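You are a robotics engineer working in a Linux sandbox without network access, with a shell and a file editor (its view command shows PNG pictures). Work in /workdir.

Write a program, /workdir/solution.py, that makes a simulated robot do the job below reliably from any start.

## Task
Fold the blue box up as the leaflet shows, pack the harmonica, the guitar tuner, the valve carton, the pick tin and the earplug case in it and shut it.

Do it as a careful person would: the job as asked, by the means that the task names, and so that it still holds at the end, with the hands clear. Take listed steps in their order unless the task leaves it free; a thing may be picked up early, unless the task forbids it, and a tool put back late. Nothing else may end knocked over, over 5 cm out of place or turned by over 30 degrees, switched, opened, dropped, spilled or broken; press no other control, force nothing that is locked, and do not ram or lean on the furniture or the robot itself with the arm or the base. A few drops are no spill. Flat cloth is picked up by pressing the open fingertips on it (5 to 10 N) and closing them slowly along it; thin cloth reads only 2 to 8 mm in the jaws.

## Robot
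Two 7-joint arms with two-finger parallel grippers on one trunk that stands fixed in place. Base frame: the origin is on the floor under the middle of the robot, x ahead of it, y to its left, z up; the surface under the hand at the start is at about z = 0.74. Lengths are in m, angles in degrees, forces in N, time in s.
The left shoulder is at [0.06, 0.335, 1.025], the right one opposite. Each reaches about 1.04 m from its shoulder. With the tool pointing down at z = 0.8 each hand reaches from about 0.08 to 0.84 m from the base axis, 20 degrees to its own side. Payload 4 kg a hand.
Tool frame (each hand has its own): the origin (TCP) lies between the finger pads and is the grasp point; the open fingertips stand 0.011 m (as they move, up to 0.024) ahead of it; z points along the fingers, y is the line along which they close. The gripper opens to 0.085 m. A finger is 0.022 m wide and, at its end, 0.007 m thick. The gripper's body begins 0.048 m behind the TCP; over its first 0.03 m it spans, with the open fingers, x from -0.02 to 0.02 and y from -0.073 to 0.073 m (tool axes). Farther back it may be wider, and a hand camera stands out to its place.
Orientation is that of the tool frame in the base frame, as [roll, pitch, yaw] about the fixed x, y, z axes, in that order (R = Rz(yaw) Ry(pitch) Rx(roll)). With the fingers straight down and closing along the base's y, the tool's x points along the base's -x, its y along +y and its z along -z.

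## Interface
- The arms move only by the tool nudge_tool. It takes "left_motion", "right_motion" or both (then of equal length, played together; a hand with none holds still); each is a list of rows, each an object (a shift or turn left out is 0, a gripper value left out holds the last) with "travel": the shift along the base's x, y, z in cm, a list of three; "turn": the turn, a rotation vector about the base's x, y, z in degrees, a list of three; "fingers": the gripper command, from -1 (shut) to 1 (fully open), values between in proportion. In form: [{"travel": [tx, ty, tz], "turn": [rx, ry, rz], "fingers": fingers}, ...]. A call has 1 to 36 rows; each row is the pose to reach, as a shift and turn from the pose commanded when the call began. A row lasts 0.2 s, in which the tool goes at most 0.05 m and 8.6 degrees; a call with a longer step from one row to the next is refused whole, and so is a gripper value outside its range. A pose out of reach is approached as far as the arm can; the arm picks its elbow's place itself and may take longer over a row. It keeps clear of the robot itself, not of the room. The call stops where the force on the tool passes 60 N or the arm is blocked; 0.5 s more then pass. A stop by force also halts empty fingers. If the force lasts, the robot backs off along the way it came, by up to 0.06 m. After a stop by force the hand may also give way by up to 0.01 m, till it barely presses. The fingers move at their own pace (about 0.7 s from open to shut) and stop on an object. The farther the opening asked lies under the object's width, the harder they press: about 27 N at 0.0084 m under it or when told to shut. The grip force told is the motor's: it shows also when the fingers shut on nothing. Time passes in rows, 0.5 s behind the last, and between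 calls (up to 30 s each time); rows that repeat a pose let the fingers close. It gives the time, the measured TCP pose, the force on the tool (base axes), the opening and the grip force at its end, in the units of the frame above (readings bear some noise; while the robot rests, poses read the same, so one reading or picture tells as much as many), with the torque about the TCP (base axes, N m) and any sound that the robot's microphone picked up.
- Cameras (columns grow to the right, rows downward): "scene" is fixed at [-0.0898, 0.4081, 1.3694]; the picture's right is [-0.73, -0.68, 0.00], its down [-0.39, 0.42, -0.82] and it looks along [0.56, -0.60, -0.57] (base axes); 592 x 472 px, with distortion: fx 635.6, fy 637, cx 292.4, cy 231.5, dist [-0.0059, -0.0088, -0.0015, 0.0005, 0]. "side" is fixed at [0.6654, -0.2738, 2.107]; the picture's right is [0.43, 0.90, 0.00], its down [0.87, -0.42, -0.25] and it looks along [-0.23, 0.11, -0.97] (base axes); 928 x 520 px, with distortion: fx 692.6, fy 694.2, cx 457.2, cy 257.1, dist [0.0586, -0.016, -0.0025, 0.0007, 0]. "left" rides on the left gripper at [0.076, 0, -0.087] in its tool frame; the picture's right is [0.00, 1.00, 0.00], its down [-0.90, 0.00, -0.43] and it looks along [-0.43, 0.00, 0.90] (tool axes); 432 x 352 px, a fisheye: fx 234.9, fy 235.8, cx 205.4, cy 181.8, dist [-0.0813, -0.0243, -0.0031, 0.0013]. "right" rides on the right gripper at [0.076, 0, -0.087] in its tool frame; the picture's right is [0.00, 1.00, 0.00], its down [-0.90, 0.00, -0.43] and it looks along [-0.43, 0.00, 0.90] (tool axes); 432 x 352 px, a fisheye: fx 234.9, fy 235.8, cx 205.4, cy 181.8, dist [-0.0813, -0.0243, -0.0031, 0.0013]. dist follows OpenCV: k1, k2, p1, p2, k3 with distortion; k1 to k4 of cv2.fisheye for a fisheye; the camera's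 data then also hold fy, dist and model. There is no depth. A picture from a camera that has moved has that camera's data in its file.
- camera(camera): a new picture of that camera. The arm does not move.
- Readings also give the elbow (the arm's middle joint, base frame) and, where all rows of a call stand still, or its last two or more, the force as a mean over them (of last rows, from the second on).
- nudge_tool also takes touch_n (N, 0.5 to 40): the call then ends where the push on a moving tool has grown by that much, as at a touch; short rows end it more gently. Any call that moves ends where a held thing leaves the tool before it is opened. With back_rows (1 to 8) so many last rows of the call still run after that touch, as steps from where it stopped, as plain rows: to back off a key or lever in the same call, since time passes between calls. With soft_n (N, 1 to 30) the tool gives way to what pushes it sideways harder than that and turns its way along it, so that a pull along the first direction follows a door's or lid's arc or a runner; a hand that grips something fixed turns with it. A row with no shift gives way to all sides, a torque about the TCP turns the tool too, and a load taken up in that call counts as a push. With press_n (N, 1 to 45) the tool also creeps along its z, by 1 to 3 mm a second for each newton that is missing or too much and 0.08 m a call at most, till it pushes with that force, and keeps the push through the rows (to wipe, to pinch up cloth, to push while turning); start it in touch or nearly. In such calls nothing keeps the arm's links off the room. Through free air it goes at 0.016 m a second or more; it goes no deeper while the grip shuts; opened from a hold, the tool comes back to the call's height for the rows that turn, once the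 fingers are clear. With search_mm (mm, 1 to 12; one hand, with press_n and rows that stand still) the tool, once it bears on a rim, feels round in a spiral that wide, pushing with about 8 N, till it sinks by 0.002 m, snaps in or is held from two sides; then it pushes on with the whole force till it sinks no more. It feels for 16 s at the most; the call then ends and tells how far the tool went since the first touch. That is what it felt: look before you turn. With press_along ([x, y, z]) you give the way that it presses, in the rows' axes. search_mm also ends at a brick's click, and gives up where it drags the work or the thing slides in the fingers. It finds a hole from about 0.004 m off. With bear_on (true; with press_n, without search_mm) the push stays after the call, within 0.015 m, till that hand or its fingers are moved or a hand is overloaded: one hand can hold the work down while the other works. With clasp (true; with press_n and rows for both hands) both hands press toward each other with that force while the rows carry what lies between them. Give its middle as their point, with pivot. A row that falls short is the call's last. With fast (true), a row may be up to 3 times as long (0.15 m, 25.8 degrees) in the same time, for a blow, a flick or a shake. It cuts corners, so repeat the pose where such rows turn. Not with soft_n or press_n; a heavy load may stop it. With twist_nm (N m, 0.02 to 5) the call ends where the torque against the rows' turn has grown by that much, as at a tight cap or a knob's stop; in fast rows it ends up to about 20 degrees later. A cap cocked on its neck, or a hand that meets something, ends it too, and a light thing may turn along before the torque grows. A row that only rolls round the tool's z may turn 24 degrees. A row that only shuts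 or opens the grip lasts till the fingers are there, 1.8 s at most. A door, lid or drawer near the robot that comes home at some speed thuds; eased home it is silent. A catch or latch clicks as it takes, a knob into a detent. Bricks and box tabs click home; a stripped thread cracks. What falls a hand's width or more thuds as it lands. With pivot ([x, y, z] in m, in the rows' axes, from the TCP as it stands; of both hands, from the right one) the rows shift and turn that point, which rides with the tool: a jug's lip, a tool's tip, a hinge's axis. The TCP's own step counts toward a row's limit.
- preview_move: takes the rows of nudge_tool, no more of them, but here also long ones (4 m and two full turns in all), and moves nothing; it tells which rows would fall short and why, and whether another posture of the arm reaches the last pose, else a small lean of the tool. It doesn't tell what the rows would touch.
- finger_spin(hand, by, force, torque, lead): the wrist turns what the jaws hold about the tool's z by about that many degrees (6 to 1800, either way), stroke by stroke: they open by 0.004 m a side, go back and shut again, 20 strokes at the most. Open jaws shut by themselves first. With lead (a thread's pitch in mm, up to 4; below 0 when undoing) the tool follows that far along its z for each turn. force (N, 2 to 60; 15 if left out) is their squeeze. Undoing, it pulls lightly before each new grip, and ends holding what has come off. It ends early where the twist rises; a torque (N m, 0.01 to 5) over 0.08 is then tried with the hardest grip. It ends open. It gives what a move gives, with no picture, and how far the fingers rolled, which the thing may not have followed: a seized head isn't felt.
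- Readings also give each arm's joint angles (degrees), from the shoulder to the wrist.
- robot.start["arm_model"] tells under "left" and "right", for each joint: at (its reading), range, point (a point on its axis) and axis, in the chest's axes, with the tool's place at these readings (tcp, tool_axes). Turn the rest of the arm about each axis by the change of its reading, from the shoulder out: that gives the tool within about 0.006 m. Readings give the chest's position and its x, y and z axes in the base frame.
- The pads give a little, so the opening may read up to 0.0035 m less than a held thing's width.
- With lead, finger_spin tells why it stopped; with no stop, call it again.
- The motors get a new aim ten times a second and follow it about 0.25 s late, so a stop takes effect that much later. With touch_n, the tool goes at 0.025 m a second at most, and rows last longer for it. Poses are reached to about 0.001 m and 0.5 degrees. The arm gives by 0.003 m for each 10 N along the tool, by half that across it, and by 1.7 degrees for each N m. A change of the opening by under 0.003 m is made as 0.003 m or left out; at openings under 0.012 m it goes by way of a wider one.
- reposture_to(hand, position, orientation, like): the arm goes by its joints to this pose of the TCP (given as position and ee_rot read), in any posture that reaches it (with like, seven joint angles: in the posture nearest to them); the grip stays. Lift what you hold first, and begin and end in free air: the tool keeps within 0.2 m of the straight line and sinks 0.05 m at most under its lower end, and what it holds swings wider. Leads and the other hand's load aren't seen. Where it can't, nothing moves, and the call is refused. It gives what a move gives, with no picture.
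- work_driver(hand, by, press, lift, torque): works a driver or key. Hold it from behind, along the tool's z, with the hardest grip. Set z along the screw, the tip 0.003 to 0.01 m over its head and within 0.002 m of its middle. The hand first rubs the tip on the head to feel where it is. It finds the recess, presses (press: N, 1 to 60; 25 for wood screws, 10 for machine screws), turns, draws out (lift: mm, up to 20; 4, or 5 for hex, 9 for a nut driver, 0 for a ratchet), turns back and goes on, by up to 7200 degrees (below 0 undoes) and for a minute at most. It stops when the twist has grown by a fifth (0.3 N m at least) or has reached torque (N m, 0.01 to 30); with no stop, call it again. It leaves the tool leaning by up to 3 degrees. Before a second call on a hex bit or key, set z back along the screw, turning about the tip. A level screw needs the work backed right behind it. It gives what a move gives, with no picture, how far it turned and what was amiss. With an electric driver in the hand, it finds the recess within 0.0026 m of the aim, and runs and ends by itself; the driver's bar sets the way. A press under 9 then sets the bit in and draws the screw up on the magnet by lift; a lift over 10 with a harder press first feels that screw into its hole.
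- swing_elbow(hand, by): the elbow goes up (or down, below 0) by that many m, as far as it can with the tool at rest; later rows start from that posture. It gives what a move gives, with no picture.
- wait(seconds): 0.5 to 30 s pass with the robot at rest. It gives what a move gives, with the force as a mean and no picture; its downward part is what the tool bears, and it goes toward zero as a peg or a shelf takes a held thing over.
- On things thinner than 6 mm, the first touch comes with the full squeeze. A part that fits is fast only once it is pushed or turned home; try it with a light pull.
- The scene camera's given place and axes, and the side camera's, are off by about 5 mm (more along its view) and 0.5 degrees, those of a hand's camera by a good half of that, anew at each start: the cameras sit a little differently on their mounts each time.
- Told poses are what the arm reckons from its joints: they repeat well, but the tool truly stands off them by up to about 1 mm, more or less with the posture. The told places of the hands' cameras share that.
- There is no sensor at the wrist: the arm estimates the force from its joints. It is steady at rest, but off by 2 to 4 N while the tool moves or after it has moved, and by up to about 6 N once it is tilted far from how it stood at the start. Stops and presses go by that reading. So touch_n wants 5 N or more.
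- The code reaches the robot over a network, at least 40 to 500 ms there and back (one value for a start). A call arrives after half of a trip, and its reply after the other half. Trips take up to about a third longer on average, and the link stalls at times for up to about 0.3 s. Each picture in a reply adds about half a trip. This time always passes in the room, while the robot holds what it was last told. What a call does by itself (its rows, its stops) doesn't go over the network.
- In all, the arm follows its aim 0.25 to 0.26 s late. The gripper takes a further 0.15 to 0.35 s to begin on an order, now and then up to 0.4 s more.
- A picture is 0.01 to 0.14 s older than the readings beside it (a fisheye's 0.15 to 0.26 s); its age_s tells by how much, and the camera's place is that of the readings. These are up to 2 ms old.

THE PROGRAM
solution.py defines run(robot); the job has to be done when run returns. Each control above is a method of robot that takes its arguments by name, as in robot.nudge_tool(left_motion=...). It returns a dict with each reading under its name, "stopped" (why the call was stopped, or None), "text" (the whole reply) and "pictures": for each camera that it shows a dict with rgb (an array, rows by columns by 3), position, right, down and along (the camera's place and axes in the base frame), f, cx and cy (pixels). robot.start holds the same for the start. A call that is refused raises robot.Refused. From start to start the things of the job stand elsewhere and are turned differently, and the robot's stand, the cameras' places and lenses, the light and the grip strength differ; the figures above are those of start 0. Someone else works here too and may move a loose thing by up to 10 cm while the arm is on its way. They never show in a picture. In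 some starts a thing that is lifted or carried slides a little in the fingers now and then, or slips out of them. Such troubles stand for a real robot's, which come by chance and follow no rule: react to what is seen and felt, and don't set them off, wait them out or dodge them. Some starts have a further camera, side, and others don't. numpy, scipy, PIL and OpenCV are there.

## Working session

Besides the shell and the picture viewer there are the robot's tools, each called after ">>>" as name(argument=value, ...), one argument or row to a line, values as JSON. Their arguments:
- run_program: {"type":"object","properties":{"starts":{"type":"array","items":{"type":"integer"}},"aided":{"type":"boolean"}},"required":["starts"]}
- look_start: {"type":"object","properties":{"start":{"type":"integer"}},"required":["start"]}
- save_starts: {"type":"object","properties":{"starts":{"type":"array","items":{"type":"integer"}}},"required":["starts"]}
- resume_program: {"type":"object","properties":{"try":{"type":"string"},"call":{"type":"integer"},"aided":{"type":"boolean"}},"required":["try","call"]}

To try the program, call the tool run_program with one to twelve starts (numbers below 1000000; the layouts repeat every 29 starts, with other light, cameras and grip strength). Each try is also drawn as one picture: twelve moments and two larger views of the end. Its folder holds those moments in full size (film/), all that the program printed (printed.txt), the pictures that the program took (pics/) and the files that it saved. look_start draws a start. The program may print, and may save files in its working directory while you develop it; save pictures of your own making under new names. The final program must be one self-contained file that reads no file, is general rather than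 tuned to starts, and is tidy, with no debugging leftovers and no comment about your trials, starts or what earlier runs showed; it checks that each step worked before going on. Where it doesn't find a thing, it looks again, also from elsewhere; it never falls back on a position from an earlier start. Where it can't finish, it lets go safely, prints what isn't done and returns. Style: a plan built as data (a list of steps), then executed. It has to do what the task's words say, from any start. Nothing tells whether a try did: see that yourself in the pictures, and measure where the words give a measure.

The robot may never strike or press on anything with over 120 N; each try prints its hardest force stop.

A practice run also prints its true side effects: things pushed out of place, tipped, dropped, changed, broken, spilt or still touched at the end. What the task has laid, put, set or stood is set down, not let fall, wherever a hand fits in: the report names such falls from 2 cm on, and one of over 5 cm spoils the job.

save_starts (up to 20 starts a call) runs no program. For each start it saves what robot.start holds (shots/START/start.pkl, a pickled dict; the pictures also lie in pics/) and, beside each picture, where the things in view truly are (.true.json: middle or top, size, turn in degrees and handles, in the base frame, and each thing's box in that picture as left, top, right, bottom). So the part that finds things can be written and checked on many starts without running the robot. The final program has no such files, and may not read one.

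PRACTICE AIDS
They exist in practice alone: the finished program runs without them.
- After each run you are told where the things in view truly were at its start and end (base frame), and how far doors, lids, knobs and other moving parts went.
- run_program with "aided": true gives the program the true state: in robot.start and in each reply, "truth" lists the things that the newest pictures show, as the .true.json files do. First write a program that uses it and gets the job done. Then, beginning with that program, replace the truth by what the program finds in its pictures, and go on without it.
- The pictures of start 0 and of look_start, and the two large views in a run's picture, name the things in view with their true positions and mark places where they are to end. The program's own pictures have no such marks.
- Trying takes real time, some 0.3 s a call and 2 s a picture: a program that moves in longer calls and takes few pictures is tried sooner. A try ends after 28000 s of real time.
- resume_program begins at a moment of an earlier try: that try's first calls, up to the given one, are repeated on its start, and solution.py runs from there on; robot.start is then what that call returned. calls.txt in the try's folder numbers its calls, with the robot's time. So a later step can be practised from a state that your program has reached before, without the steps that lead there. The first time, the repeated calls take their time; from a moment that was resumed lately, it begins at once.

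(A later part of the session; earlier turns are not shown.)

```bash
cd /workdir/w && cat m4_job.py m5_fold.py
```

```text
# ---------------------------------------------------------------------------- points on the folding box

LID = 153.2


def toward(angle):
    """The direction in which the back wall or the lid points when it has risen by that angle."""
    return Y * cos(angle) + Z * sin(angle)


def forward(angle):
    """The same for the front wall."""
    return Z * sin(angle) - Y * cos(angle)


def on_lid(back, lid, radius, off=0.0):
    """A point off the lid's middle plane, for given angles of the back wall and the lid."""
    return vec(0, 81.6, BOARD / 2) + 53.2 * toward(back) + radius * toward(back + lid) + off * toward(back + lid - 90)


def on_flap(back, lid, flap, radius):
    """A point on the tuck flap's outer face."""
    total = back + lid + flap
    return on_lid(back, lid, LID) + radius * toward(total) + BOARD / 2 * toward(total - 90)


def on_inner_wall(roll, radius):
    """A point on the inner wall's outer face, with the front wall upright and the roll turned in by that angle."""
    return (vec(0, -81.6, 53 + BOARD / 2) + 6.8 * forward(90 + roll / 2) + radius * forward(90 + roll)
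            + BOARD / 2 * forward(roll))


def tip_drop(axes):
    """How far the closed fingers' lowest corner lies under the middle of their tip."""
    return FINGER_HALF_WIDTH * abs(axes[2, 0]) + 4.0 * abs(axes[2, 1])


def corner_offset(axes, out):
    """From the closed fingers' lower edge that faces against `out` to the middle of their tip."""
    return out * FINGER_HALF_WIDTH * abs(axes[:, 0] @ out) + Z * tip_drop(axes)


def corner_pose(point, axes, out):
    """The pose that has that edge of the fingers at the point."""
    return point + corner_offset(axes, out), axes


def jaws(outer, inner):
    """The waypoint that has the two fingertips at these points of the box's middle plane."""
    across = inner - outer
    return (outer + inner) / 2, upright(-X, (0, -np.degrees(np.arctan2(across[2], across[1])))), np.linalg.norm(across)


# ---------------------------------------------------------------------------- moving about the box

SAFE_HEIGHT = 110.0
OVER_LID = 265.0
HOME = {LEFT: (vec(460, 200, 1040), upright(-Y), (-15, 28, -45, 82, 20, 76, 60)),
        RIGHT: (vec(460, -230, 1040), upright(Y), (-20, 28, -50, 85, 22, 76, 60))}
LOOKOUT = {LEFT: (vec(10, -210, 200), upright(-X, (0, -25))), RIGHT: (vec(10, 70, 220), upright(-X))}
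RIGHT_ASIDE = vec(10, 270, 250), upright(-X)
HELD_BY_ROLL = dict.fromkeys(("front wall", "wall top", "inner wall", "near side", "far side", "near front ear",
                              "far front ear"), 89.5)


class Bench:
    """The two hands, working in the box frame, and what is known of the box."""

    def __init__(self, robot):
        self.rig = Rig(robot)
        self.arms = self.rig.arms
        self.box = Frame((0, 0, TABLE), 0)
        self.angles = {}
        self.views = []

    def tip(self, hand):
        return self.box.local(self.arms[hand].tip)

    def aim(self, hand):
        return self.box.local(self.arms[hand].aim_tip)

    def axes(self, hand):
        return self.box.axes.T @ self.arms[hand].aim_axes

    def force(self, hand):
        return self.arms[hand].force @ self.box.axes

    def give(self, hand, force):
        return self.arms[hand].give(self.box.axes @ force) @ self.box.axes

    def angle(self, crease):
        return self.angles.get(crease, 0.0)

    def reachable(self, hand, tips, axes, about=None):
        about = None if about is None else self.box.axes @ about
        return self.box.axes.T @ self.arms[hand].within_reach(self.box.world(tips), self.box.axes @ axes, about)

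    def attempt(self, paths, step=45.0, **options):
        """Plays paths given in the box frame. Returns why the motion stopped early, or None."""
        def placed(tip, axes=None, opening=None):
            return (None if tip is None else self.box.world(tip),
                    None if axes is None else self.box.axes @ axes, opening)
        return self.rig.move({hand: [placed(*w) for w in path] for hand, path in paths.items()}, step, **options)

    def go(self, hand, path, step=45.0):
        stopped = self.attempt({hand: path}, step)
        if stopped:
            raise Failed(f"the {hand} hand was stopped: {stopped}")

    def over(self, hand, tip, axes, opening=0.0, height=SAFE_HEIGHT):
        """A path that rises, crosses above the box and comes down to the given pose."""
        poses = []
        for spot, tool in ((self.tip(hand), self.axes(hand)), (tip, axes)):
            spot = vec(spot[0], spot[1], max(spot[2], height))
            poses.append((spot, self.reachable(hand, spot, tool)))
        middle, tool = self.arms[hand].halfway(*((self.box.world(s), self.box.axes @ t) for s, t in poses))
        ease_off = [(self.tip(hand),)] * 2 if np.linalg.norm(self.tip(hand) - self.aim(hand)) > 4 else []
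        return ease_off + [poses[0], (self.box.local(middle), self.box.axes.T @ tool, opening), poses[1], (tip, axes)]

    def hover(self, hand, tip, axes, opening=0.0, height=SAFE_HEIGHT):
        self.go(hand, self.over(hand, tip, self.reachable(hand, tip, axes), opening, height))

    # -- looking

    def view_of(self, hand, target, x_axis, height, opening=0.0):
        tip, axes = self.arms[hand].viewpoint(self.box.world(target), self.box.axes @ x_axis, height)
        self.hover(hand, self.box.local(tip), self.box.axes.T @ axes, opening)
        return self.rig.view(hand)

    def go_home(self, hand):
        self.attempt({hand: [(vec(*self.tip(hand)[:2], HOME[hand][0][2] - TABLE),)]})
        self.rig.reposture(hand, *HOME[hand])

    def stand_back(self):
        """Lets go and takes both hands off the box, to where their cameras see all of it."""
        for hand, arm in self.arms.items():
            if arm.opening > arm.aim_opening + 1.5:
                self.attempt({hand: [(self.tip(hand), None, min(arm.opening + 30, FULL_OPENING))] * 4})
        for hand, arm in self.arms.items():
            tip, axes = LOOKOUT[hand]
            height = 160 if self.angle("back wall") > 10 else SAFE_HEIGHT
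            if hand == RIGHT and self.angle("back wall") > 10:
                tip, height = vec(*tip[:2], OVER_LID), OVER_LID
            for _ in range(3):
                stopped = self.attempt({hand: self.over(hand, tip, self.reachable(hand, tip, axes), 0.0, height)})
                if arm.is_twisted():
                    self.go_home(hand)
                elif not stopped:
                    break

    def inspect(self, watched, implied):
        """Measures the box's place and all its folds anew.

        The watched creases may stand at any angle. The implied ones have their given angles if the step has worked.
        """
        hoped = {**self.angles, **implied, **{name: np.mean(bounds) for name, bounds in watched.items()}}
        guesses = [hoped, self.angles] if implied or len(watched) > 1 else [hoped]
        held = HELD_BY_ROLL if self.angle("front wall") > 80 and self.angle("wall top") > 70 else {}
        for _ in range(3):
            self.stand_back()
            self.views = [self.rig.view(hand) for hand in HANDS]
            box, fits = self.box, []
            for blurs in (FINE, COARSE, COARSE):
                if len(fits) == 2:
                    box = search_box(self.views, fits[0][2], self.box.yaw + np.arange(-40, 41, 4))
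                angles = {**scan_creases(self.views, box, guesses, list(watched)), **held}
                box, angles = fit_box(self.views, box, angles, [name for name in angles if name not in held], blurs=blurs)
                fits.append((max(view.outline_error(box, angles) for view in self.views), box, angles))
                if fits[-1][0] < 0.16:
                    break
            error, box, angles = min(fits, key=lambda fit: fit[0])
            if error < 0.22:
                self.box, self.angles = box, angles
                return
        raise Failed("the pictures do not show the box as expected")

    # -- pressing

    def above_floor(self, hand, spot, lean):
        axes = self.reachable(hand, vec(*spot, BOARD), upright(-X, lean))
        self.go(hand, self.over(hand, vec(*spot, BOARD + 8 + tip_drop(axes)), axes))

    def bear(self, hand, force):
        """Presses the fingertips down on the card under them."""
        idle, tip = self.force(hand)[2], self.aim(hand)
        tip[2] = BOARD + tip_drop(self.axes(hand))
        give = self.give(hand, Z)
        force = min(force, 29.0 / np.linalg.norm(give))
        self.go(hand, [(tip,), (tip - give * force,)], step=6)
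        if self.force(hand)[2] - idle < 0.6 * force:
            raise Failed("nothing bears the hand")

    def take_places(self, worker, pose, spot, lean, force=40.0):
        """Brings the worker to its pose and has the other hand hold the card down at the spot."""
        for hand in (RIGHT, LEFT):
            if hand == worker:
                self.go(hand, self.over(hand, *pose))
            else:
                self.above_floor(hand, spot, lean)
        self.bear(OTHER[worker], force)

    def push_through(self, hand, points, axes, out, step):
        self.go(hand, [corner_pose(point, axes, out) for point in points], step)

    def press_edge(self, hand, edge, out, force):
        """Sets the fingertip on the table right by a panel's cut edge and pushes against that edge hard enough.

        Returns how far the aim then lies from the edge, and the force that the idle arm reads.
        """
        spot = edge + corner_offset(self.axes(hand), out)
        self.go(hand, [(spot + out * 7 + Z * 3,)], step=15)
        idle = self.force(hand)
        down, inward = -self.give(hand, Z * 7), -self.give(hand, out)
        approach = [spot + out * 2.5 + Z * 1.5] * 2 + [spot + out * 1.5 + down] * 2
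        self.go(hand, [(point,) for point in approach + [spot + down + inward * force - out * 2]], step=4)
        for _ in range(4):
            missing = force - (self.force(hand) - idle) @ out
            if missing < 2.0:
                break
            self.go(hand, [(self.aim(hand) + (inward - out * 0.2) * missing,)], step=5)
        return self.aim(hand) - down - spot, idle


# ---------------------------------------------------------------------------- folding

# crease: the middle of the crease on the table, the way its panel lies, the panel's length, the pushing tool's heading
FLAPS = {"near side": (vec(96.6, 0, 0), X, 53.0, X), "far side": (vec(-96.6, 0, 0), -X, 53.0, X),
         "near wing": (vec(92, 226, 0), X, 44.5, -X), "far wing": (vec(-92, 226, 0), -X, 44.5, -X),
         "flap": (vec(0, 288, 0), Y, 44.5, Y)}
# The pictures that calibrate a camera: the y looked at, the tool's heading and the camera's height.
SURVEY = {RIGHT: ((0, Y, 260), (70, X, 330), (200, -Y, 330), (70, -X, 330)),
          LEFT: ((-60, X, 330), (-80, Y, 240), (-120, -Y, 300), (-60, -X, 330))}
EASY_PLACE = vec(470, -150)
FRONT_TOOL = upright(Y, (0, -2))
FRONT_HOLD = (0, 30), (0, 25)


class Folder(Bench):
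    def __init__(self, robot):
        super().__init__(robot)
        self.obstacles = self.leaflet = None

    def survey(self):
        """Finds the blank, calibrates both hand cameras on it and maps the table around it."""
        for hand, pose in HOME.items():
            self.rig.reposture(hand, *pose)
        glances = []
        for spot in ((500, -250), (420, -120), (600, -300), (400, -330)):
            glances.append(self.view_of(RIGHT, vec(*spot, 0), Y, 400))
            box = fit_box(glances, search_box(glances, {}, range(0, 360, 6)), {})[0]
            if glances[-1].outline_error(box, {}) < 0.25:
                break
        else:
            raise Failed("the blank is not in sight")
        self.box = box
        seen = {}
        for hand in (RIGHT, LEFT):
            seen[hand] = [self.view_of(hand, vec(0, y, 0), heading, height) for y, heading, height in SURVEY[hand]]
            self.rig.wood_hues[hand][:] = wood_hue(seen[hand], self.box)
            if hand == RIGHT:
                self.hover(RIGHT, *RIGHT_ASIDE)
        views = seen[RIGHT] + seen[LEFT]
        self.box = fit_box(views, self.box, {}, mounts=list(self.rig.mounts.values()), blurs=(4, 2, 1, 1, 0.5, 0.5))[0]
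        self.obstacles = map_table(glances + views, self.box)
        self.leaflet = find_leaflet(self.obstacles)
        self.rig.wall = table_end(self.obstacles, self.box)

    def roomy_place(self, zones, reaches):
        """Where the zones lie on bare table and the hands reach their poses (hand, tip, lean) with ease."""
        poses = [(self.arms[hand], vec(*tip), upright(X, lean)) for hand, tip, lean in reaches]

        def strain(frame):
            short = [arm.overreach(frame.world(tip), frame.axes @ axes) for arm, tip, axes in poses]
            return np.sum(np.square(vec(*(frame.origin[:2] - EASY_PLACE) / 70, (frame.yaw - 182) / 6, *vec(*short) / 9)))
        return best_place(self.obstacles, zones, strain, self.box)

    def slide(self, zones, reaches):
        """Takes the box by its near side and slides it to where the hands have room."""
        goal = self.roomy_place(zones, reaches)
        shift, yaw = self.box.local(goal.origin), wrap(goal.yaw - self.box.yaw)
        if np.linalg.norm(shift) < 5 and abs(yaw) < 1.5:
            return
        grip = vec(96.6, 0, 24)
        parts = np.linspace(0, 1, 3 + int(abs(yaw) / 3))
        tips = [turn(Z, yaw * part) @ grip + shift * part for part in parts]
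        axes = self.reachable(RIGHT, tips, upright(-Y), about=X)
        self.go(RIGHT, self.over(RIGHT, grip, axes, opening=44.0))
        self.go(RIGHT, [(None, None, 0.0)] * 4)
        self.go(RIGHT, [(tip, turn(Z, yaw * part) @ axes) for tip, part in zip(tips, parts)], step=10)
        self.box = goal
        self.go(RIGHT, [(None, None, 24.0)] * 3)

    def set_crease(self, hand, crease, axes):
        """Lifts a flat panel a little by friction on its cut edge, so that the finger can then get under that edge."""
        hinge, out, length, _ = FLAPS[crease]
        for _ in range(4):
            strain, idle = self.press_edge(hand, hinge + out * length, out, 15.0)
            self.push_through(hand, [hinge + length * (out * cos(a) + Z * sin(a)) + strain for a in (8, 16, 24, 32)], axes, out, 9)
            lifted = (self.force(hand) - idle) @ out > 4.0
            self.go(hand, [(self.tip(hand) + out * 18,)])
            if lifted:
                break
        return self.press_edge(hand, hinge + out * length, out, 8.0)[0]

    def fold_panel(self, crease, hand, hold, angle, seconds):
        """Folds a panel up from the table to the angle and keeps it there, for the crease to take it."""
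        hinge, out, length, heading = FLAPS[crease]
        stroke = [hinge + out * (length + 22), hinge + Z * length, hinge - out * 30]
        axes, start = self.reachable(hand, stroke, upright(heading, out[:2] * 2), about=out), self.angle(crease)
        self.take_places(hand, corner_pose(hinge + out * (length + 7) + Z * 8, axes, out), *hold)
        strain = self.set_crease(hand, crease, axes) if start < 18 else -3 * out
        lift = [hinge + length * (out * cos(a) + Z * (sin(a) - sin(10))) + strain * np.interp(a, (25, 60), (1, 0.4))
                for a in (15, 22, 30, 40, 50, 60) if a > min(start - 12, 55)]
        over = [hinge + Z * BOARD / 2 + (length - 12) * (out * cos(a) + Z * sin(a))
                + (BOARD / 2 - 3.5) * (out * sin(a) - Z * cos(a)) for a in np.linspace(90, angle, 6)]
        self.push_through(hand, lift, axes, out, 7)
        self.push_through(hand, over, axes, out, 10)
        self.rig.wait(seconds)
        self.push_through(hand, over[-2::-2] + [hinge + out * 20 + Z * (length + 10)], axes, out, 20)

    def fold_ear(self, sx, sy, hand, hold):
        """Swings an ear of a standing side wall inward.

        At first only the fingertip may touch it, low down: else the wall leans in and the ear digs into the floor.
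        """
        hinge, angle = vec(96.6 * sx, 78.2 * sy, 0), 152

        def pose(a, clear=0.0):
            along, normal = vec(-sx * sin(a), sy * cos(a), 0), vec(sx * cos(a), sy * sin(a), 0)
            facing = turn(Z, sx * sy * np.interp(a, (0, 50, 110), (0, 50, 0))) @ X * sx
            point = hinge + along * np.interp(a, (50, 100), (47, 38)) + Z * np.interp(a, (50, 90), (9, 22))
            axes = upright(-facing, facing[:2] * np.interp(a, (50, 90), (7, 0)))
            axes = self.reachable(hand, point + normal * (12 + clear), axes)
            half = FINGER_HALF_WIDTH * abs(axes[:, 0] @ normal) + FINGER_THICKNESS * abs(axes[:, 1] @ normal)
            return point + normal * (BOARD / 2 + half + clear), axes
        self.take_places(hand, pose(0, 22), *hold)
        self.go(hand, [pose(a) for a in np.linspace(0, angle, 16)], step=14)
        self.rig.wait(8)
        self.go(hand, [pose(a) for a in (130, 110, 90)] + [pose(90, 18), (pose(90, 18)[0] + Z * 55,)], step=25)

    def right_side(self, sx, hand, hold):
        """Pushes a side wall upright again, which folding its ears has bent outward."""
        points = [vec(x * sx, 0, 32) for x in (122, 104, 94, 108)]
        axes = self.reachable(hand, [points[0] + X * sx * 11, points[2]], upright(X), about=X)
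        clear, near, pressed, eased = (corner_pose(point, axes, X * sx) for point in points)
        self.take_places(hand, clear, *hold)
        self.go(hand, [near])
        self.go(hand, [pressed] * 6 + [eased], step=6)

    def push_front(self, points, step):
        self.push_through(LEFT, [vec(0, y, z) for y, z in points], FRONT_TOOL, -Y, step)

    def crease_roll(self):
        """Folds the inner wall back over the flat front wall, so that it stays standing."""
        hinge, length = vec(0, -138.5, 0), 54.0
        self.take_places(LEFT, corner_pose(hinge - Y * (length + 7) + Z * 8, FRONT_TOOL, -Y), *FRONT_HOLD)
        if self.angle("inner wall") + self.angle("wall top") < 18:
            strain, _ = self.press_edge(LEFT, hinge - Y * length, -Y, 14.0)
            self.push_through(LEFT, [hinge + length * forward(a) + strain for a in range(4, 53, 4)], FRONT_TOOL, -Y, 4.5)
            self.go(LEFT, [(self.tip(LEFT) - Y * 32,)], step=25)
        self.push_front([(-197.5, 2)], 25)
        self.push_front([(-185, 3), (-177, 15), (-169, 22), (-162, 25)], 8)
        self.push_front([(-153, 20), (-146, 12)], 6)
        for point in ((-137, 12), (-131, 22), (-126, 25), (-122, 19), (-120, 6)):
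            self.push_front([point], 5)
        self.rig.wait(8)
        self.push_front([(-128, 18), (-138, 22), (-152, 20)], 12)

    def raise_front(self):
        """Folds the front wall up by its rolled edge."""
        hinge, length = vec(0, -81.6, 0), 58.5
        self.take_places(LEFT, corner_pose(hinge - Y * (length + 14) + Z * 8, FRONT_TOOL, -Y), *FRONT_HOLD)
        strain, _ = self.press_edge(LEFT, hinge - Y * length, -Y, 11.0)
        for part in ((5, 12, 20), (30, 45), (60, 78)):
            arc = [hinge + np.interp(a, (0, 50), (length, 53)) * forward(a) - Z * np.interp(a, (55, 80), (0, 10))
                   + strain * np.interp(a, (20, 60, 80), (1, 0.3, 0)) for a in part]
            self.push_through(LEFT, arc, FRONT_TOOL, -Y, 6)
        self.rig.wait(6)
        self.push_front([(-140, 30)], 15)

    def roll_front(self):
        """Pinches the inner wall down over the ears, then presses the roll until its tabs click into the floor."""
        hinge, wide = vec(0, -81.6, BOARD / 2), FULL_OPENING * toward(45)
        start = hinge + 50 * forward(np.clip(self.angle("front wall") - 18, 8, 35))
        back = start + 35 * forward(45)
        self.take_places(LEFT, jaws(back, back + wide), *FRONT_HOLD)
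        self.go(LEFT, [jaws(start, start + wide)], step=15)
        self.go(LEFT, [jaws(outer, outer + wide) for outer in (hinge + 38 * forward(a) for a in (45, 60, 75, 88))], step=10)
        for height, roll in ((40, 85), (40, 100), (38, 120), (32, 145), (26, 165)):
            self.go(LEFT, [jaws(vec(0, -82.5, height), on_inner_wall(roll, 32))], step=8)
        self.go(LEFT, [(vec(0, -78, 24), upright(-X), 0.0)] * 4, step=8)
        self.rig.wait(6)
        self.go(RIGHT, [(self.tip(RIGHT) + Z * 90,), (vec(68, 0, 95), upright(Y, (0, 32))), (vec(68, -75, 80),)])
        ridge = self.tip(LEFT)[:2] + (70, -2.5)
        self.go(RIGHT, [(vec(*ridge, 72),), (vec(*ridge, 62),)], step=4)
        self.press_roll()
        self.go(RIGHT, [(self.tip(RIGHT) + Z * 20,), (vec(40, 40, 120),)])
        self.go(LEFT, [(self.tip(LEFT), None, FULL_OPENING)] * 4)

    def press_roll(self):
        """Keeps both hands pressing the roll down until its tabs have clicked, and a while longer to flatten its top."""
        pushes, patience = ((RIGHT, vec(0, 1, 5.5), 46), (LEFT, vec(0, 0, 3), 22)), 10
        self.rig.sounds.clear()
        for _ in range(36):
            lower = {hand: [(self.aim(hand) - self.give(hand, push),)] for hand, push, limit in pushes
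                     if self.force(hand)[2] < limit}
            if "click" in " ".join(self.rig.sounds):
                patience = min(patience, 4)
            if not lower:
                self.rig.wait(2)
                patience -= 1
            if not patience or lower and self.attempt(lower, step=3):
                break

    def raise_back(self):
        """Takes the lid by its flap and swings it up, so that the back wall's crease is set."""
        def pose(back, flap, radius=20):
            return on_lid(back, 0, LID) + radius * toward(back + flap), upright(-X, (0, 90 - back - flap))
        start = self.angle("back wall")
        crease = on_lid(start, self.angle("lid"), LID) + Z * 18.4
        self.hover(RIGHT, crease + vec(0, 18, 80), upright(-X), opening=62.0)
        self.above_floor(LEFT, (-20, 35), (0, -42))
        self.bear(LEFT, 20)
        self.go(RIGHT, [(crease + Y * 18,)])
        self.go(RIGHT, [(crease + Y * (w / 2 - w / 7), None, w) for w in (50, 40, 30, 20, 10, 0, 0, 0)])
        rising = {a: pose(a, np.interp(a, (0, 45, 90), (90, 58, 42))) for a in (10, 20, 30, 45, 55, 65, 75, 82, 88)}
        self.go(RIGHT, [waypoint for a, waypoint in rising.items() if min(start, 44) < a <= 55], step=15)
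        self.attempt({RIGHT: [waypoint for a, waypoint in rising.items() if a > 55]}, step=15)
        self.rig.wait(15)
        self.go(RIGHT, [pose(a, 46) for a in (75, 60, 45)], step=20)
        self.go(RIGHT, [(None, None, 30.0)])
        self.go(RIGHT, [pose(45, 46, 70)])

    def tip_lid(self):
        """With the left hand against the front wall, the right one pushes the lid over until it is two thirds shut."""
        def behind_lid(back, lid, clear=0.0):
            lean = np.interp(back + lid, (40, 75), (20, 0))
            if back + lid < 90:
                spot = on_lid(back, lid, LID) + Y * BOARD / 2 - toward(90 - lean) * 22
            else:
                spot = on_lid(back, lid, LID - 22, BOARD / 2)
            return spot + toward(-lean) * (FINGER_HALF_WIDTH + clear), upright(Y, (0, lean))
        back, lid = self.angle("back wall"), self.angle("lid")
        self.go(LEFT, self.over(LEFT, vec(0, -108, 42), upright(-X, (0, -52))) + [(vec(0, -87.5, 42),)])
        self.go(RIGHT, self.over(RIGHT, *behind_lid(back, lid, 32), height=OVER_LID))
        rising = [behind_lid(angle, max(lid, 12)) for angle in (50, 60, 77, 90) if angle > back]
        self.go(RIGHT, rising + [behind_lid(90, angle) for angle in (20, 30, 45, 58) if angle > min(lid, 50)], step=12)

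    def tuck_flap(self, lid):
        """With the right hand behind the back wall, the left bends the flap in and leads it behind the front wall."""
        def before_flap(lid, flap, clear=0.0):
            return on_flap(89, lid, flap, 26) + toward(lid + flap - 1) * clear + vec(0, -4, 3), upright(-X, (0, -35))
        if lid < 62:
            self.tip_lid()
            self.go(LEFT, [(vec(0, -140, 55),), (vec(0, -140, 150),), before_flap(58, 46, 20)])
            self.go(LEFT, [before_flap(58, 46), before_flap(60, 62)], step=6)
        else:
            self.hover(LEFT, vec(0, -125, 90), upright(-X, (0, -35)))
        self.go(RIGHT, [(self.aim(RIGHT) + vec(0, 8, 14),)] + self.over(RIGHT, vec(0, 115, 42), upright(Y), height=130))
        self.go(RIGHT, [(vec(0, 91.5, 42),)], step=6)
        tuck = ((61, 75), (62, 90), (65, 104), (72, 106), (79, 103))
        self.go(LEFT, [before_flap(max(angle, lid), flap) for angle, flap in tuck], step=5)
        self.go(RIGHT, [(vec(0, 99, 42),), (vec(0, 99, 75),)], step=20)

    def shut(self):
        """Tucks the flap in and presses the lid home. The lid would spring open, so one hand always holds it."""
        lid = self.angle("back wall") + self.angle("lid") - 90
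        if lid < 80:
            self.tuck_flap(lid)
        self.go(RIGHT, self.over(RIGHT, vec(0, 10, 82), upright(Y), height=95))
        self.attempt({RIGHT: [(vec(0, 10, z),) for z in (78, 75, 72, 69)],
                      LEFT: [(self.aim(LEFT) - Y * back,) for back in (0, 0, 2, 4)]})
        self.go(LEFT, [(self.aim(LEFT) + vec(0, -30, 4),)], step=8)
        if self.attempt({RIGHT: [(vec(0, 8, 59),)]}, step=3, touch_n=18):
            raise Failed("the lid does not go down")
        self.go(RIGHT, [(vec(0, 7, 54.5),)], step=3)
        self.rig.wait(25)
        self.go(RIGHT, [(vec(0, 7, 62),), (vec(0, 7, 80),)], step=6)
```

```bash
cd /workdir/w && cat m6_pack.py m7_plan.py
```

```text
# ---------------------------------------------------------------------------- packing

# thing: its place on the box's floor and the tool's heading there
PLACES = {"guitar tuner": ((-23, -18), Y), "valve carton": ((22.5, -18), Y), "pick tin": ((61, -3), -X),
          "earplug case": ((-63, -3), -X), "harmonica": ((0, 49), -X)}
# Where on the table to look, and the tool's heading in the base frame for it.
SEARCH = (((480, 90), -Y), ((480, 250), Y), ((640, 150), X), ((340, 170), -Y), ((500, -60), Y), ((480, 300), -Y),
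          ((620, 0), X), ((340, 0), -Y))
GRIP_HEIGHT = 4.0
CARRY_HEIGHT = 74.0
OPEN_TABLE = vec(0, -230, 0)
WALLS = vec(100, 86)  # half the box's outer size
FREE_FLOOR = vec(-85, -64), vec(85, 72)  # the corners of what the wings and the flap leave free


class Job(Folder):
    def __init__(self, robot):
        super().__init__(robot)
        self.handled, self.packed = set(), {}

    # -- keeping off the leaflet

    def over(self, hand, tip, axes, opening=0.0, height=SAFE_HEIGHT):
        """The same path, but round the leaflet's corner where one end of it lies beside the leaflet."""
        path = super().over(hand, tip, axes, opening, height)
        if hand == LEFT and self.leaflet:
            ends = self.leaflet.local(self.box.world([self.tip(hand), tip]))
            beside = [y for x, y, _ in ends if x > -110 and y > LEAFLET[1]]
            if len(beside) == 1:
                corner = vec(-110, max(beside[0], LEAFLET[1] + 110), path[-3][0][2])
                path[-3] = (self.box.local(self.leaflet.world(corner)), *path[-3][1:])
        return path

    def easier(self, spot, heading):
        """The heading or its opposite, in the box frame: the one that suits the wrist and keeps the camera off the leaflet."""
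        def cost(axes):
            gap = leaflet_gap(self.leaflet, spot + axes @ CAMERA_FROM_TIP)
            return abs(self.arms[LEFT].roll(spot, axes)) + min(5 * max(55 - gap, 0), 120)
        return min((heading, -heading), key=lambda way: cost(upright(way))) @ self.box.axes

    # -- finding things

    def sight(self, view, thing, around, reach):
        """The score and place of the best match for the thing, leaving aside the others that are packed."""
        others = [ball for name, ball in self.packed.items() if THINGS[name] is not thing]
        return find_thing(view.without(others), thing, around, reach)

    def look_closely(self, thing, top):
        """The thing's top as seen from right above, or None. Each look puts the lamps' glare elsewhere."""
        for axis, aside in ((0, 0), (1, 0), (0, -70), (1, -70)):
            heading = self.easier(top.origin, top.axes[:, axis])
            view = self.view_of(LEFT, self.box.local(top.origin + X * aside), heading, 230, FULL_OPENING)
            score, seen = self.sight(view, thing, top.origin, 120)
            if score > 1 and np.linalg.norm(seen.origin - top.origin) < 40:
                return seen
            if score > 0.6:
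                top = seen
            elif aside:
                break
        return None

    def search(self, thing):
        """Looks over the table until the thing is seen."""
        for spot, heading in SEARCH:
            target = vec(*spot, TABLE + thing.size[2])
            view = self.view_of(LEFT, self.box.local(target), heading @ self.box.axes, 380)
            for _ in range(2):
                score, candidate = self.sight(view, thing, target, 300)
                if score < 0.6:
                    break
                top = self.look_closely(thing, candidate)
                if top:
                    return top
                view = view.without([vec(*candidate.origin, 35)])
        raise Failed("it is not in sight")

    def is_inside(self, top):
        return (abs(self.box.local(top.origin)[:2]) < WALLS).all()

    def find_inside(self, thing):
        """The thing's top if the last pictures show it in the box. It lies at the level on which both agree best."""
        def agreement(matches):
            (first, here), (second, there) = matches
            return first + second - min(np.linalg.norm(here.origin - there.origin) / 10, 2.5)
        levels = [[self.sight(view, thing, self.box.world(Z * (BOARD + level + thing.size[2])), 100) for view in self.views]
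                  for level in (0, 10, 20)]
        score, top = max(max(levels, key=agreement), key=lambda match: match[0])
        return top if score > 0.8 and self.is_inside(top) else None

    def extent(self, top, halves):
        """How far a rectangle that is turned like the top reaches along the box's x and y."""
        return np.abs(self.box.axes.T @ top.axes)[:2, :2] @ halves

    def way_to_free_floor(self, thing, top, room=(0, 0)):
        """The shift that takes a thing in the box out of the lid's way and gives it room toward the sides and the front."""
        middle, halves = self.box.local(top.origin)[:2], self.extent(top, thing.size[:2] / 2)
        room = np.maximum(room, halves)
        return vec(*np.clip(middle, FREE_FLOOR[0] + room, FREE_FLOOR[1] - (room[0], halves[1])) - middle, 0)

    def way_off_walls(self, thing, top):
        """The shift that the thing needs for the gripper to fit between it and the walls of the box."""
        middle, span = self.box.local(top.origin), self.extent(top, (16, thing.size[1] / 2 + 42))
        if self.is_inside(top):
            return self.way_to_free_floor(thing, top, span - 11)
        return -Y * max(middle[1] + WALLS[1] + span[1], 0) * (abs(middle[0]) < WALLS[0] + span[0])

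    def is_packed(self, name):
        """Whether the hand has left the thing in the box, and the last pictures show it off the walls."""
        thing = THINGS[name]
        top = self.find_inside(thing) if name in self.handled else None
        if top and np.linalg.norm(self.way_to_free_floor(thing, top)) < 5:
            self.packed[name] = vec(*top.origin, min(thing.size[:2]) / 2 + 4)
        return name in self.packed

    # -- moving things

    def draw(self, top, shift):
        """Draws a thing away from what is in the fingers' way, with the shut fingers pressed on its top."""
        spot, way = self.box.local(top.origin), unit(shift)
        self.hover(LEFT, vec(*spot[:2], 55), upright(self.easier(top.origin, self.box.axes @ way), way[:2] * 10))
        self.attempt({LEFT: [(vec(*spot[:2], 10),)]}, step=4, touch_n=7)
        self.go(LEFT, [(self.aim(LEFT) - Z * 2,), (self.aim(LEFT) - Z * 2 + shift,)], step=6)
        self.go(LEFT, [(self.tip(LEFT) + Z * 30,)], step=15)

    def hover_over(self, thing, top):
        """Brings the open fingers over the thing, which may be moved meanwhile. Returns its top as last seen."""
        missed = False
        for _ in range(5):
            middle, shift = self.box.local(top.origin), self.way_off_walls(thing, top)
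            if shift.any():
                shift += unit(shift) * 8
                self.draw(top, shift)
                seen = Frame(self.box.world(middle + shift), top.yaw)
            else:
                self.hover(LEFT, middle + Z * 45, upright(self.easier(top.origin, top.axes[:, 0])), FULL_OPENING)
                score, seen = self.sight(self.rig.view(LEFT), thing, top.origin, 120)
                if score < 0.6:
                    seen = top
                if np.linalg.norm(seen.origin - top.origin) < 6 and (score > 0.6 or missed):
                    return top
                missed = score < 0.6
            top = self.look_closely(thing, seen) or self.search(thing)
        raise Failed("the fingers do not get over it")

    def take(self, thing, top):
        """Grips the thing. Returns the pose of the grip."""
        top, width = self.hover_over(thing, top), thing.size[1]
        middle, axes = self.box.local(top.origin), self.axes(LEFT)
        grip = vec(*middle[:2], GRIP_HEIGHT + BOARD * self.is_inside(top))
        self.go(LEFT, [(middle + Z * 25, None, width + 14)] * 2 + [(middle + Z * 12,)], step=20)
        blocked = self.attempt({LEFT: [(grip,)]}, step=5, touch_n=8)
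        if self.tip(LEFT)[2] > grip[2] + 6 and not self.is_inside(top):
            along = axes[:, 0] * (1, 1, 0)
            self.draw(top, along * np.copysign(50, along @ (OPEN_TABLE - middle)))
            raise Failed("the fingers met something on the way down")
        if blocked:
            self.go(LEFT, [(self.tip(LEFT) + Z * 2,)])
        self.go(LEFT, [(None, None, width - 9)] * 4)
        if not self.holds(thing):
            raise Failed("it is not in the fingers")
        return grip, axes

    def holds(self, thing):
        return -5 < self.arms[LEFT].opening - thing.size[1] < 4

    def carry(self, grip, axes):
        self.go(LEFT, [(self.aim(LEFT) + Z * 8,)], step=4)
        self.go(LEFT, self.over(LEFT, vec(*grip[:2], CARRY_HEIGHT), axes, None, CARRY_HEIGHT), step=20)

    def set_down(self, thing, grip):
        self.go(LEFT, [(grip + Z * 34,)], step=12)
        self.attempt({LEFT: [(grip - Z * 2,)]}, step=4, touch_n=6)
        self.go(LEFT, [(None, None, thing.size[1] + 7)] * 3)
        self.go(LEFT, [(vec(*grip[:2], CARRY_HEIGHT),)], step=15)

    def pack(self, name):
        """Puts the thing at its place in the box, or back where it was if the hand is stopped on the way."""
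        thing, (spot, heading) = THINGS[name], PLACES[name]
        stray = self.find_inside(thing)
        if stray:
            self.handled.add(name)
        self.hover(RIGHT, *RIGHT_ASIDE, height=160)
        source, goal = self.take(thing, stray or self.search(thing)), vec(*spot, BOARD + GRIP_HEIGHT)
        try:
            self.carry(goal, upright(heading))
            if not self.holds(thing):
                raise Failed("it has slipped out of the fingers")
        except Failed:
            if self.holds(thing):
                self.carry(*source)
                self.set_down(thing, source[0])
            raise
        self.set_down(thing, goal)
        self.handled.add(name)

    def clear_walls(self):
        """Draws inward whatever has come to lie where the wings or the flap must go."""
        for thing in THINGS.values():
            top = self.find_inside(thing)
            shift = self.way_to_free_floor(thing, top) if top else np.zeros(3)
            if shift.any():
                self.hover(RIGHT, *RIGHT_ASIDE, height=160)
                self.draw(top, shift + unit(shift) * 5)


# ---------------------------------------------------------------------------- the plan

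class Step:
    """An action of the job, the angles at which it must leave its creases, and the thing that it must leave packed."""

    def __init__(self, what, action, *arguments, creases=None, implied=None, packs=None):
        self.what, self.action, self.arguments = what, action, arguments
        self.creases, self.implied, self.packs = creases or {}, implied or {}, packs

    def faults(self, job):
        faults = [f"the {name} stands at {job.angle(name):.0f} degrees" for name, (least, most) in self.creases.items()
                  if not least <= job.angle(name) <= most]
        if self.packs and not job.is_packed(self.packs):
            faults.append("it is not seen in its place")
        return faults


# What a stage needs: zones of the box frame on bare table (x from, x to, y from, y to, weight), and poses in reach.
FLAT_ENDS = [(-145, 75, 150, 340, 1), (-100, 85, -200, -150, 1)]
ROOM_FOR_FAR_SIDE = ([(-195, 105, -145, 145, 1), (-216, -198, -145, 145, 0.1), *FLAT_ENDS],
                     [(LEFT, (25, -35, 0), (8, -25)), (RIGHT, (-170, 0, 0), (0, 0)), (RIGHT, (97, 0, 24), (0, 0))])
ROOM_FOR_WALLS = ([(-160, 105, -145, 145, 1), (108, 144, -140, -110, 0.2), (-36, 36, -236, -206, 1), *FLAT_ENDS],
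                  [(LEFT, (0, -100, 50), (0, -2)), (LEFT, (-131, -125, 9), (0, -3)), (RIGHT, (105, 125, 9), (7, 0)),
                   (RIGHT, (-131, 125, 9), (-7, 0))])
ROOM_FOR_ROLL = ([(-115, 105, -150, 145, 1), (-145, 75, 150, 340, 1)],
                 [(LEFT, (0, -72, 24), (0, 2)), (RIGHT, (68, -85, 50), (0, 32)), (RIGHT, (0, 30, 0), (0, 25))])
BEHIND_LID = [(-60, 60, 305, 420, 0.5), (-30, 30, 425, 470, 0.3)]
ROOM_FOR_FAR_WING = ([(-115, 108, -100, 145, 1), (-212, 90, 150, 300, 1), (-80, 60, 305, 345, 1)],
                     [(LEFT, (25, 195, 0), (0, -32)), (RIGHT, (-155, 226, 0), (0, 0))])
ROOM_FOR_LID = ([(-140, 112, -90, 300, 1), (-130, 90, -146, -96, 0.5), *BEHIND_LID],
                [(LEFT, (0, 205, 0), (0, -32)), (LEFT, (-20, 49, 8), (0, -4)), (RIGHT, (155, 226, 0), (2, 8))])
# Where the idle hand holds the card down, and how it leans.
NEAR_HOLD, FAR_HOLD = ((-25, 35), (-8, 25)), ((25, -35), (8, -25))
BETWEEN_EARS = (0, -35), (0, -27)
LID_LEAN = (0, -28)
UPRIGHT = (72, 105)

PLAN = [
    Step("find the blank", Job.survey),
    Step("fold up the near side", Job.fold_panel, "near side", LEFT, NEAR_HOLD, 153, 25, creases={"near side": UPRIGHT}),
    Step("make room for the far side", Job.slide, *ROOM_FOR_FAR_SIDE),
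    Step("fold up the far side", Job.fold_panel, "far side", RIGHT, FAR_HOLD, 153, 25, creases={"far side": UPRIGHT}),
    Step("make room for the ears", Job.slide, *ROOM_FOR_WALLS),
    Step("turn in the far back ear", Job.fold_ear, -1, 1, RIGHT, FAR_HOLD, creases={"far back ear": UPRIGHT}),
    Step("turn in the near back ear", Job.fold_ear, 1, 1, RIGHT, FAR_HOLD, creases={"near back ear": UPRIGHT}),
    Step("turn in the far front ear", Job.fold_ear, -1, -1, LEFT, FRONT_HOLD, creases={"far front ear": UPRIGHT}),
    Step("turn in the near front ear", Job.fold_ear, 1, -1, LEFT, FRONT_HOLD, creases={"near front ear": UPRIGHT}),
    Step("make room for the front wall", Job.slide, *ROOM_FOR_WALLS),
    Step("stand the near side upright", Job.right_side, 1, LEFT, FRONT_HOLD, creases={"near side": (80, 98)}),
    Step("stand the far side upright", Job.right_side, -1, RIGHT, BETWEEN_EARS, creases={"far side": (80, 98)}),
    Step("crease the inner wall", Job.crease_roll, creases={"inner wall": (60, 120)}),
    Step("fold up the front wall", Job.raise_front, creases={"front wall": (24, 60)}),
    Step("make room for the roll", Job.slide, *ROOM_FOR_ROLL),
    Step("roll the inner wall in and lock it", Job.roll_front,
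         creases={"front wall": (82, 98)}, implied={"wall top": 90.0, "inner wall": 90.0}),
    Step("make room for the far wing", Job.slide, *ROOM_FOR_FAR_WING),
    Step("fold up the far wing", Job.fold_panel, "far wing", RIGHT, ((25, 195), LID_LEAN), 164, 25,
         creases={"far wing": (84, 110)}),
    Step("make room for the lid", Job.slide, *ROOM_FOR_LID),
    Step("fold up the near wing", Job.fold_panel, "near wing", RIGHT, ((-25, 195), LID_LEAN), 164, 25,
         creases={"near wing": (84, 110)}),
    Step("fold up the flap", Job.fold_panel, "flap", RIGHT, ((0, 205), LID_LEAN), 98, 0.5, creases={"flap": (32, 72)}),
    Step("fold up the back wall", Job.raise_back, creases={"back wall": (22, 56), "lid": (-15, 20)}),
    *[Step(f"pack the {name}", Job.pack, name, packs=name) for name in PLACES],
    Step("keep the things off the walls", Job.clear_walls),
    Step("shut the lid", Job.shut, creases={"back wall": (80, 98), "lid": (82, 100)},
         implied={"flap": 88.0}),
]
TRIES = 4


def carry_out(job, step):
    """Does a step and looks whether it worked, a few times if need be. Returns whether it did."""
    for _ in range(TRIES):
        troubles = []
        try:
            step.action(job, *step.arguments)
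        except Failed as failure:
            troubles = [str(failure)]
        try:
            job.inspect(step.creases, step.implied)
        except Failed as failure:
            print(f"{step.what}: {'; '.join(troubles + [str(failure)])}")
            return False
        faults = step.faults(job)
        if not faults and (step.creases or step.packs or not troubles):
            return True
        print(f"{step.what}: {'; '.join(troubles + faults)}")
    return False


def run(robot):
    job = Job(robot)
    for number, step in enumerate(PLAN):
        if not carry_out(job, step):
            print("Not done:", ", ".join(step.what for step in PLAN[number:]))
            return
    print("The box is folded, packed and shut.")
```

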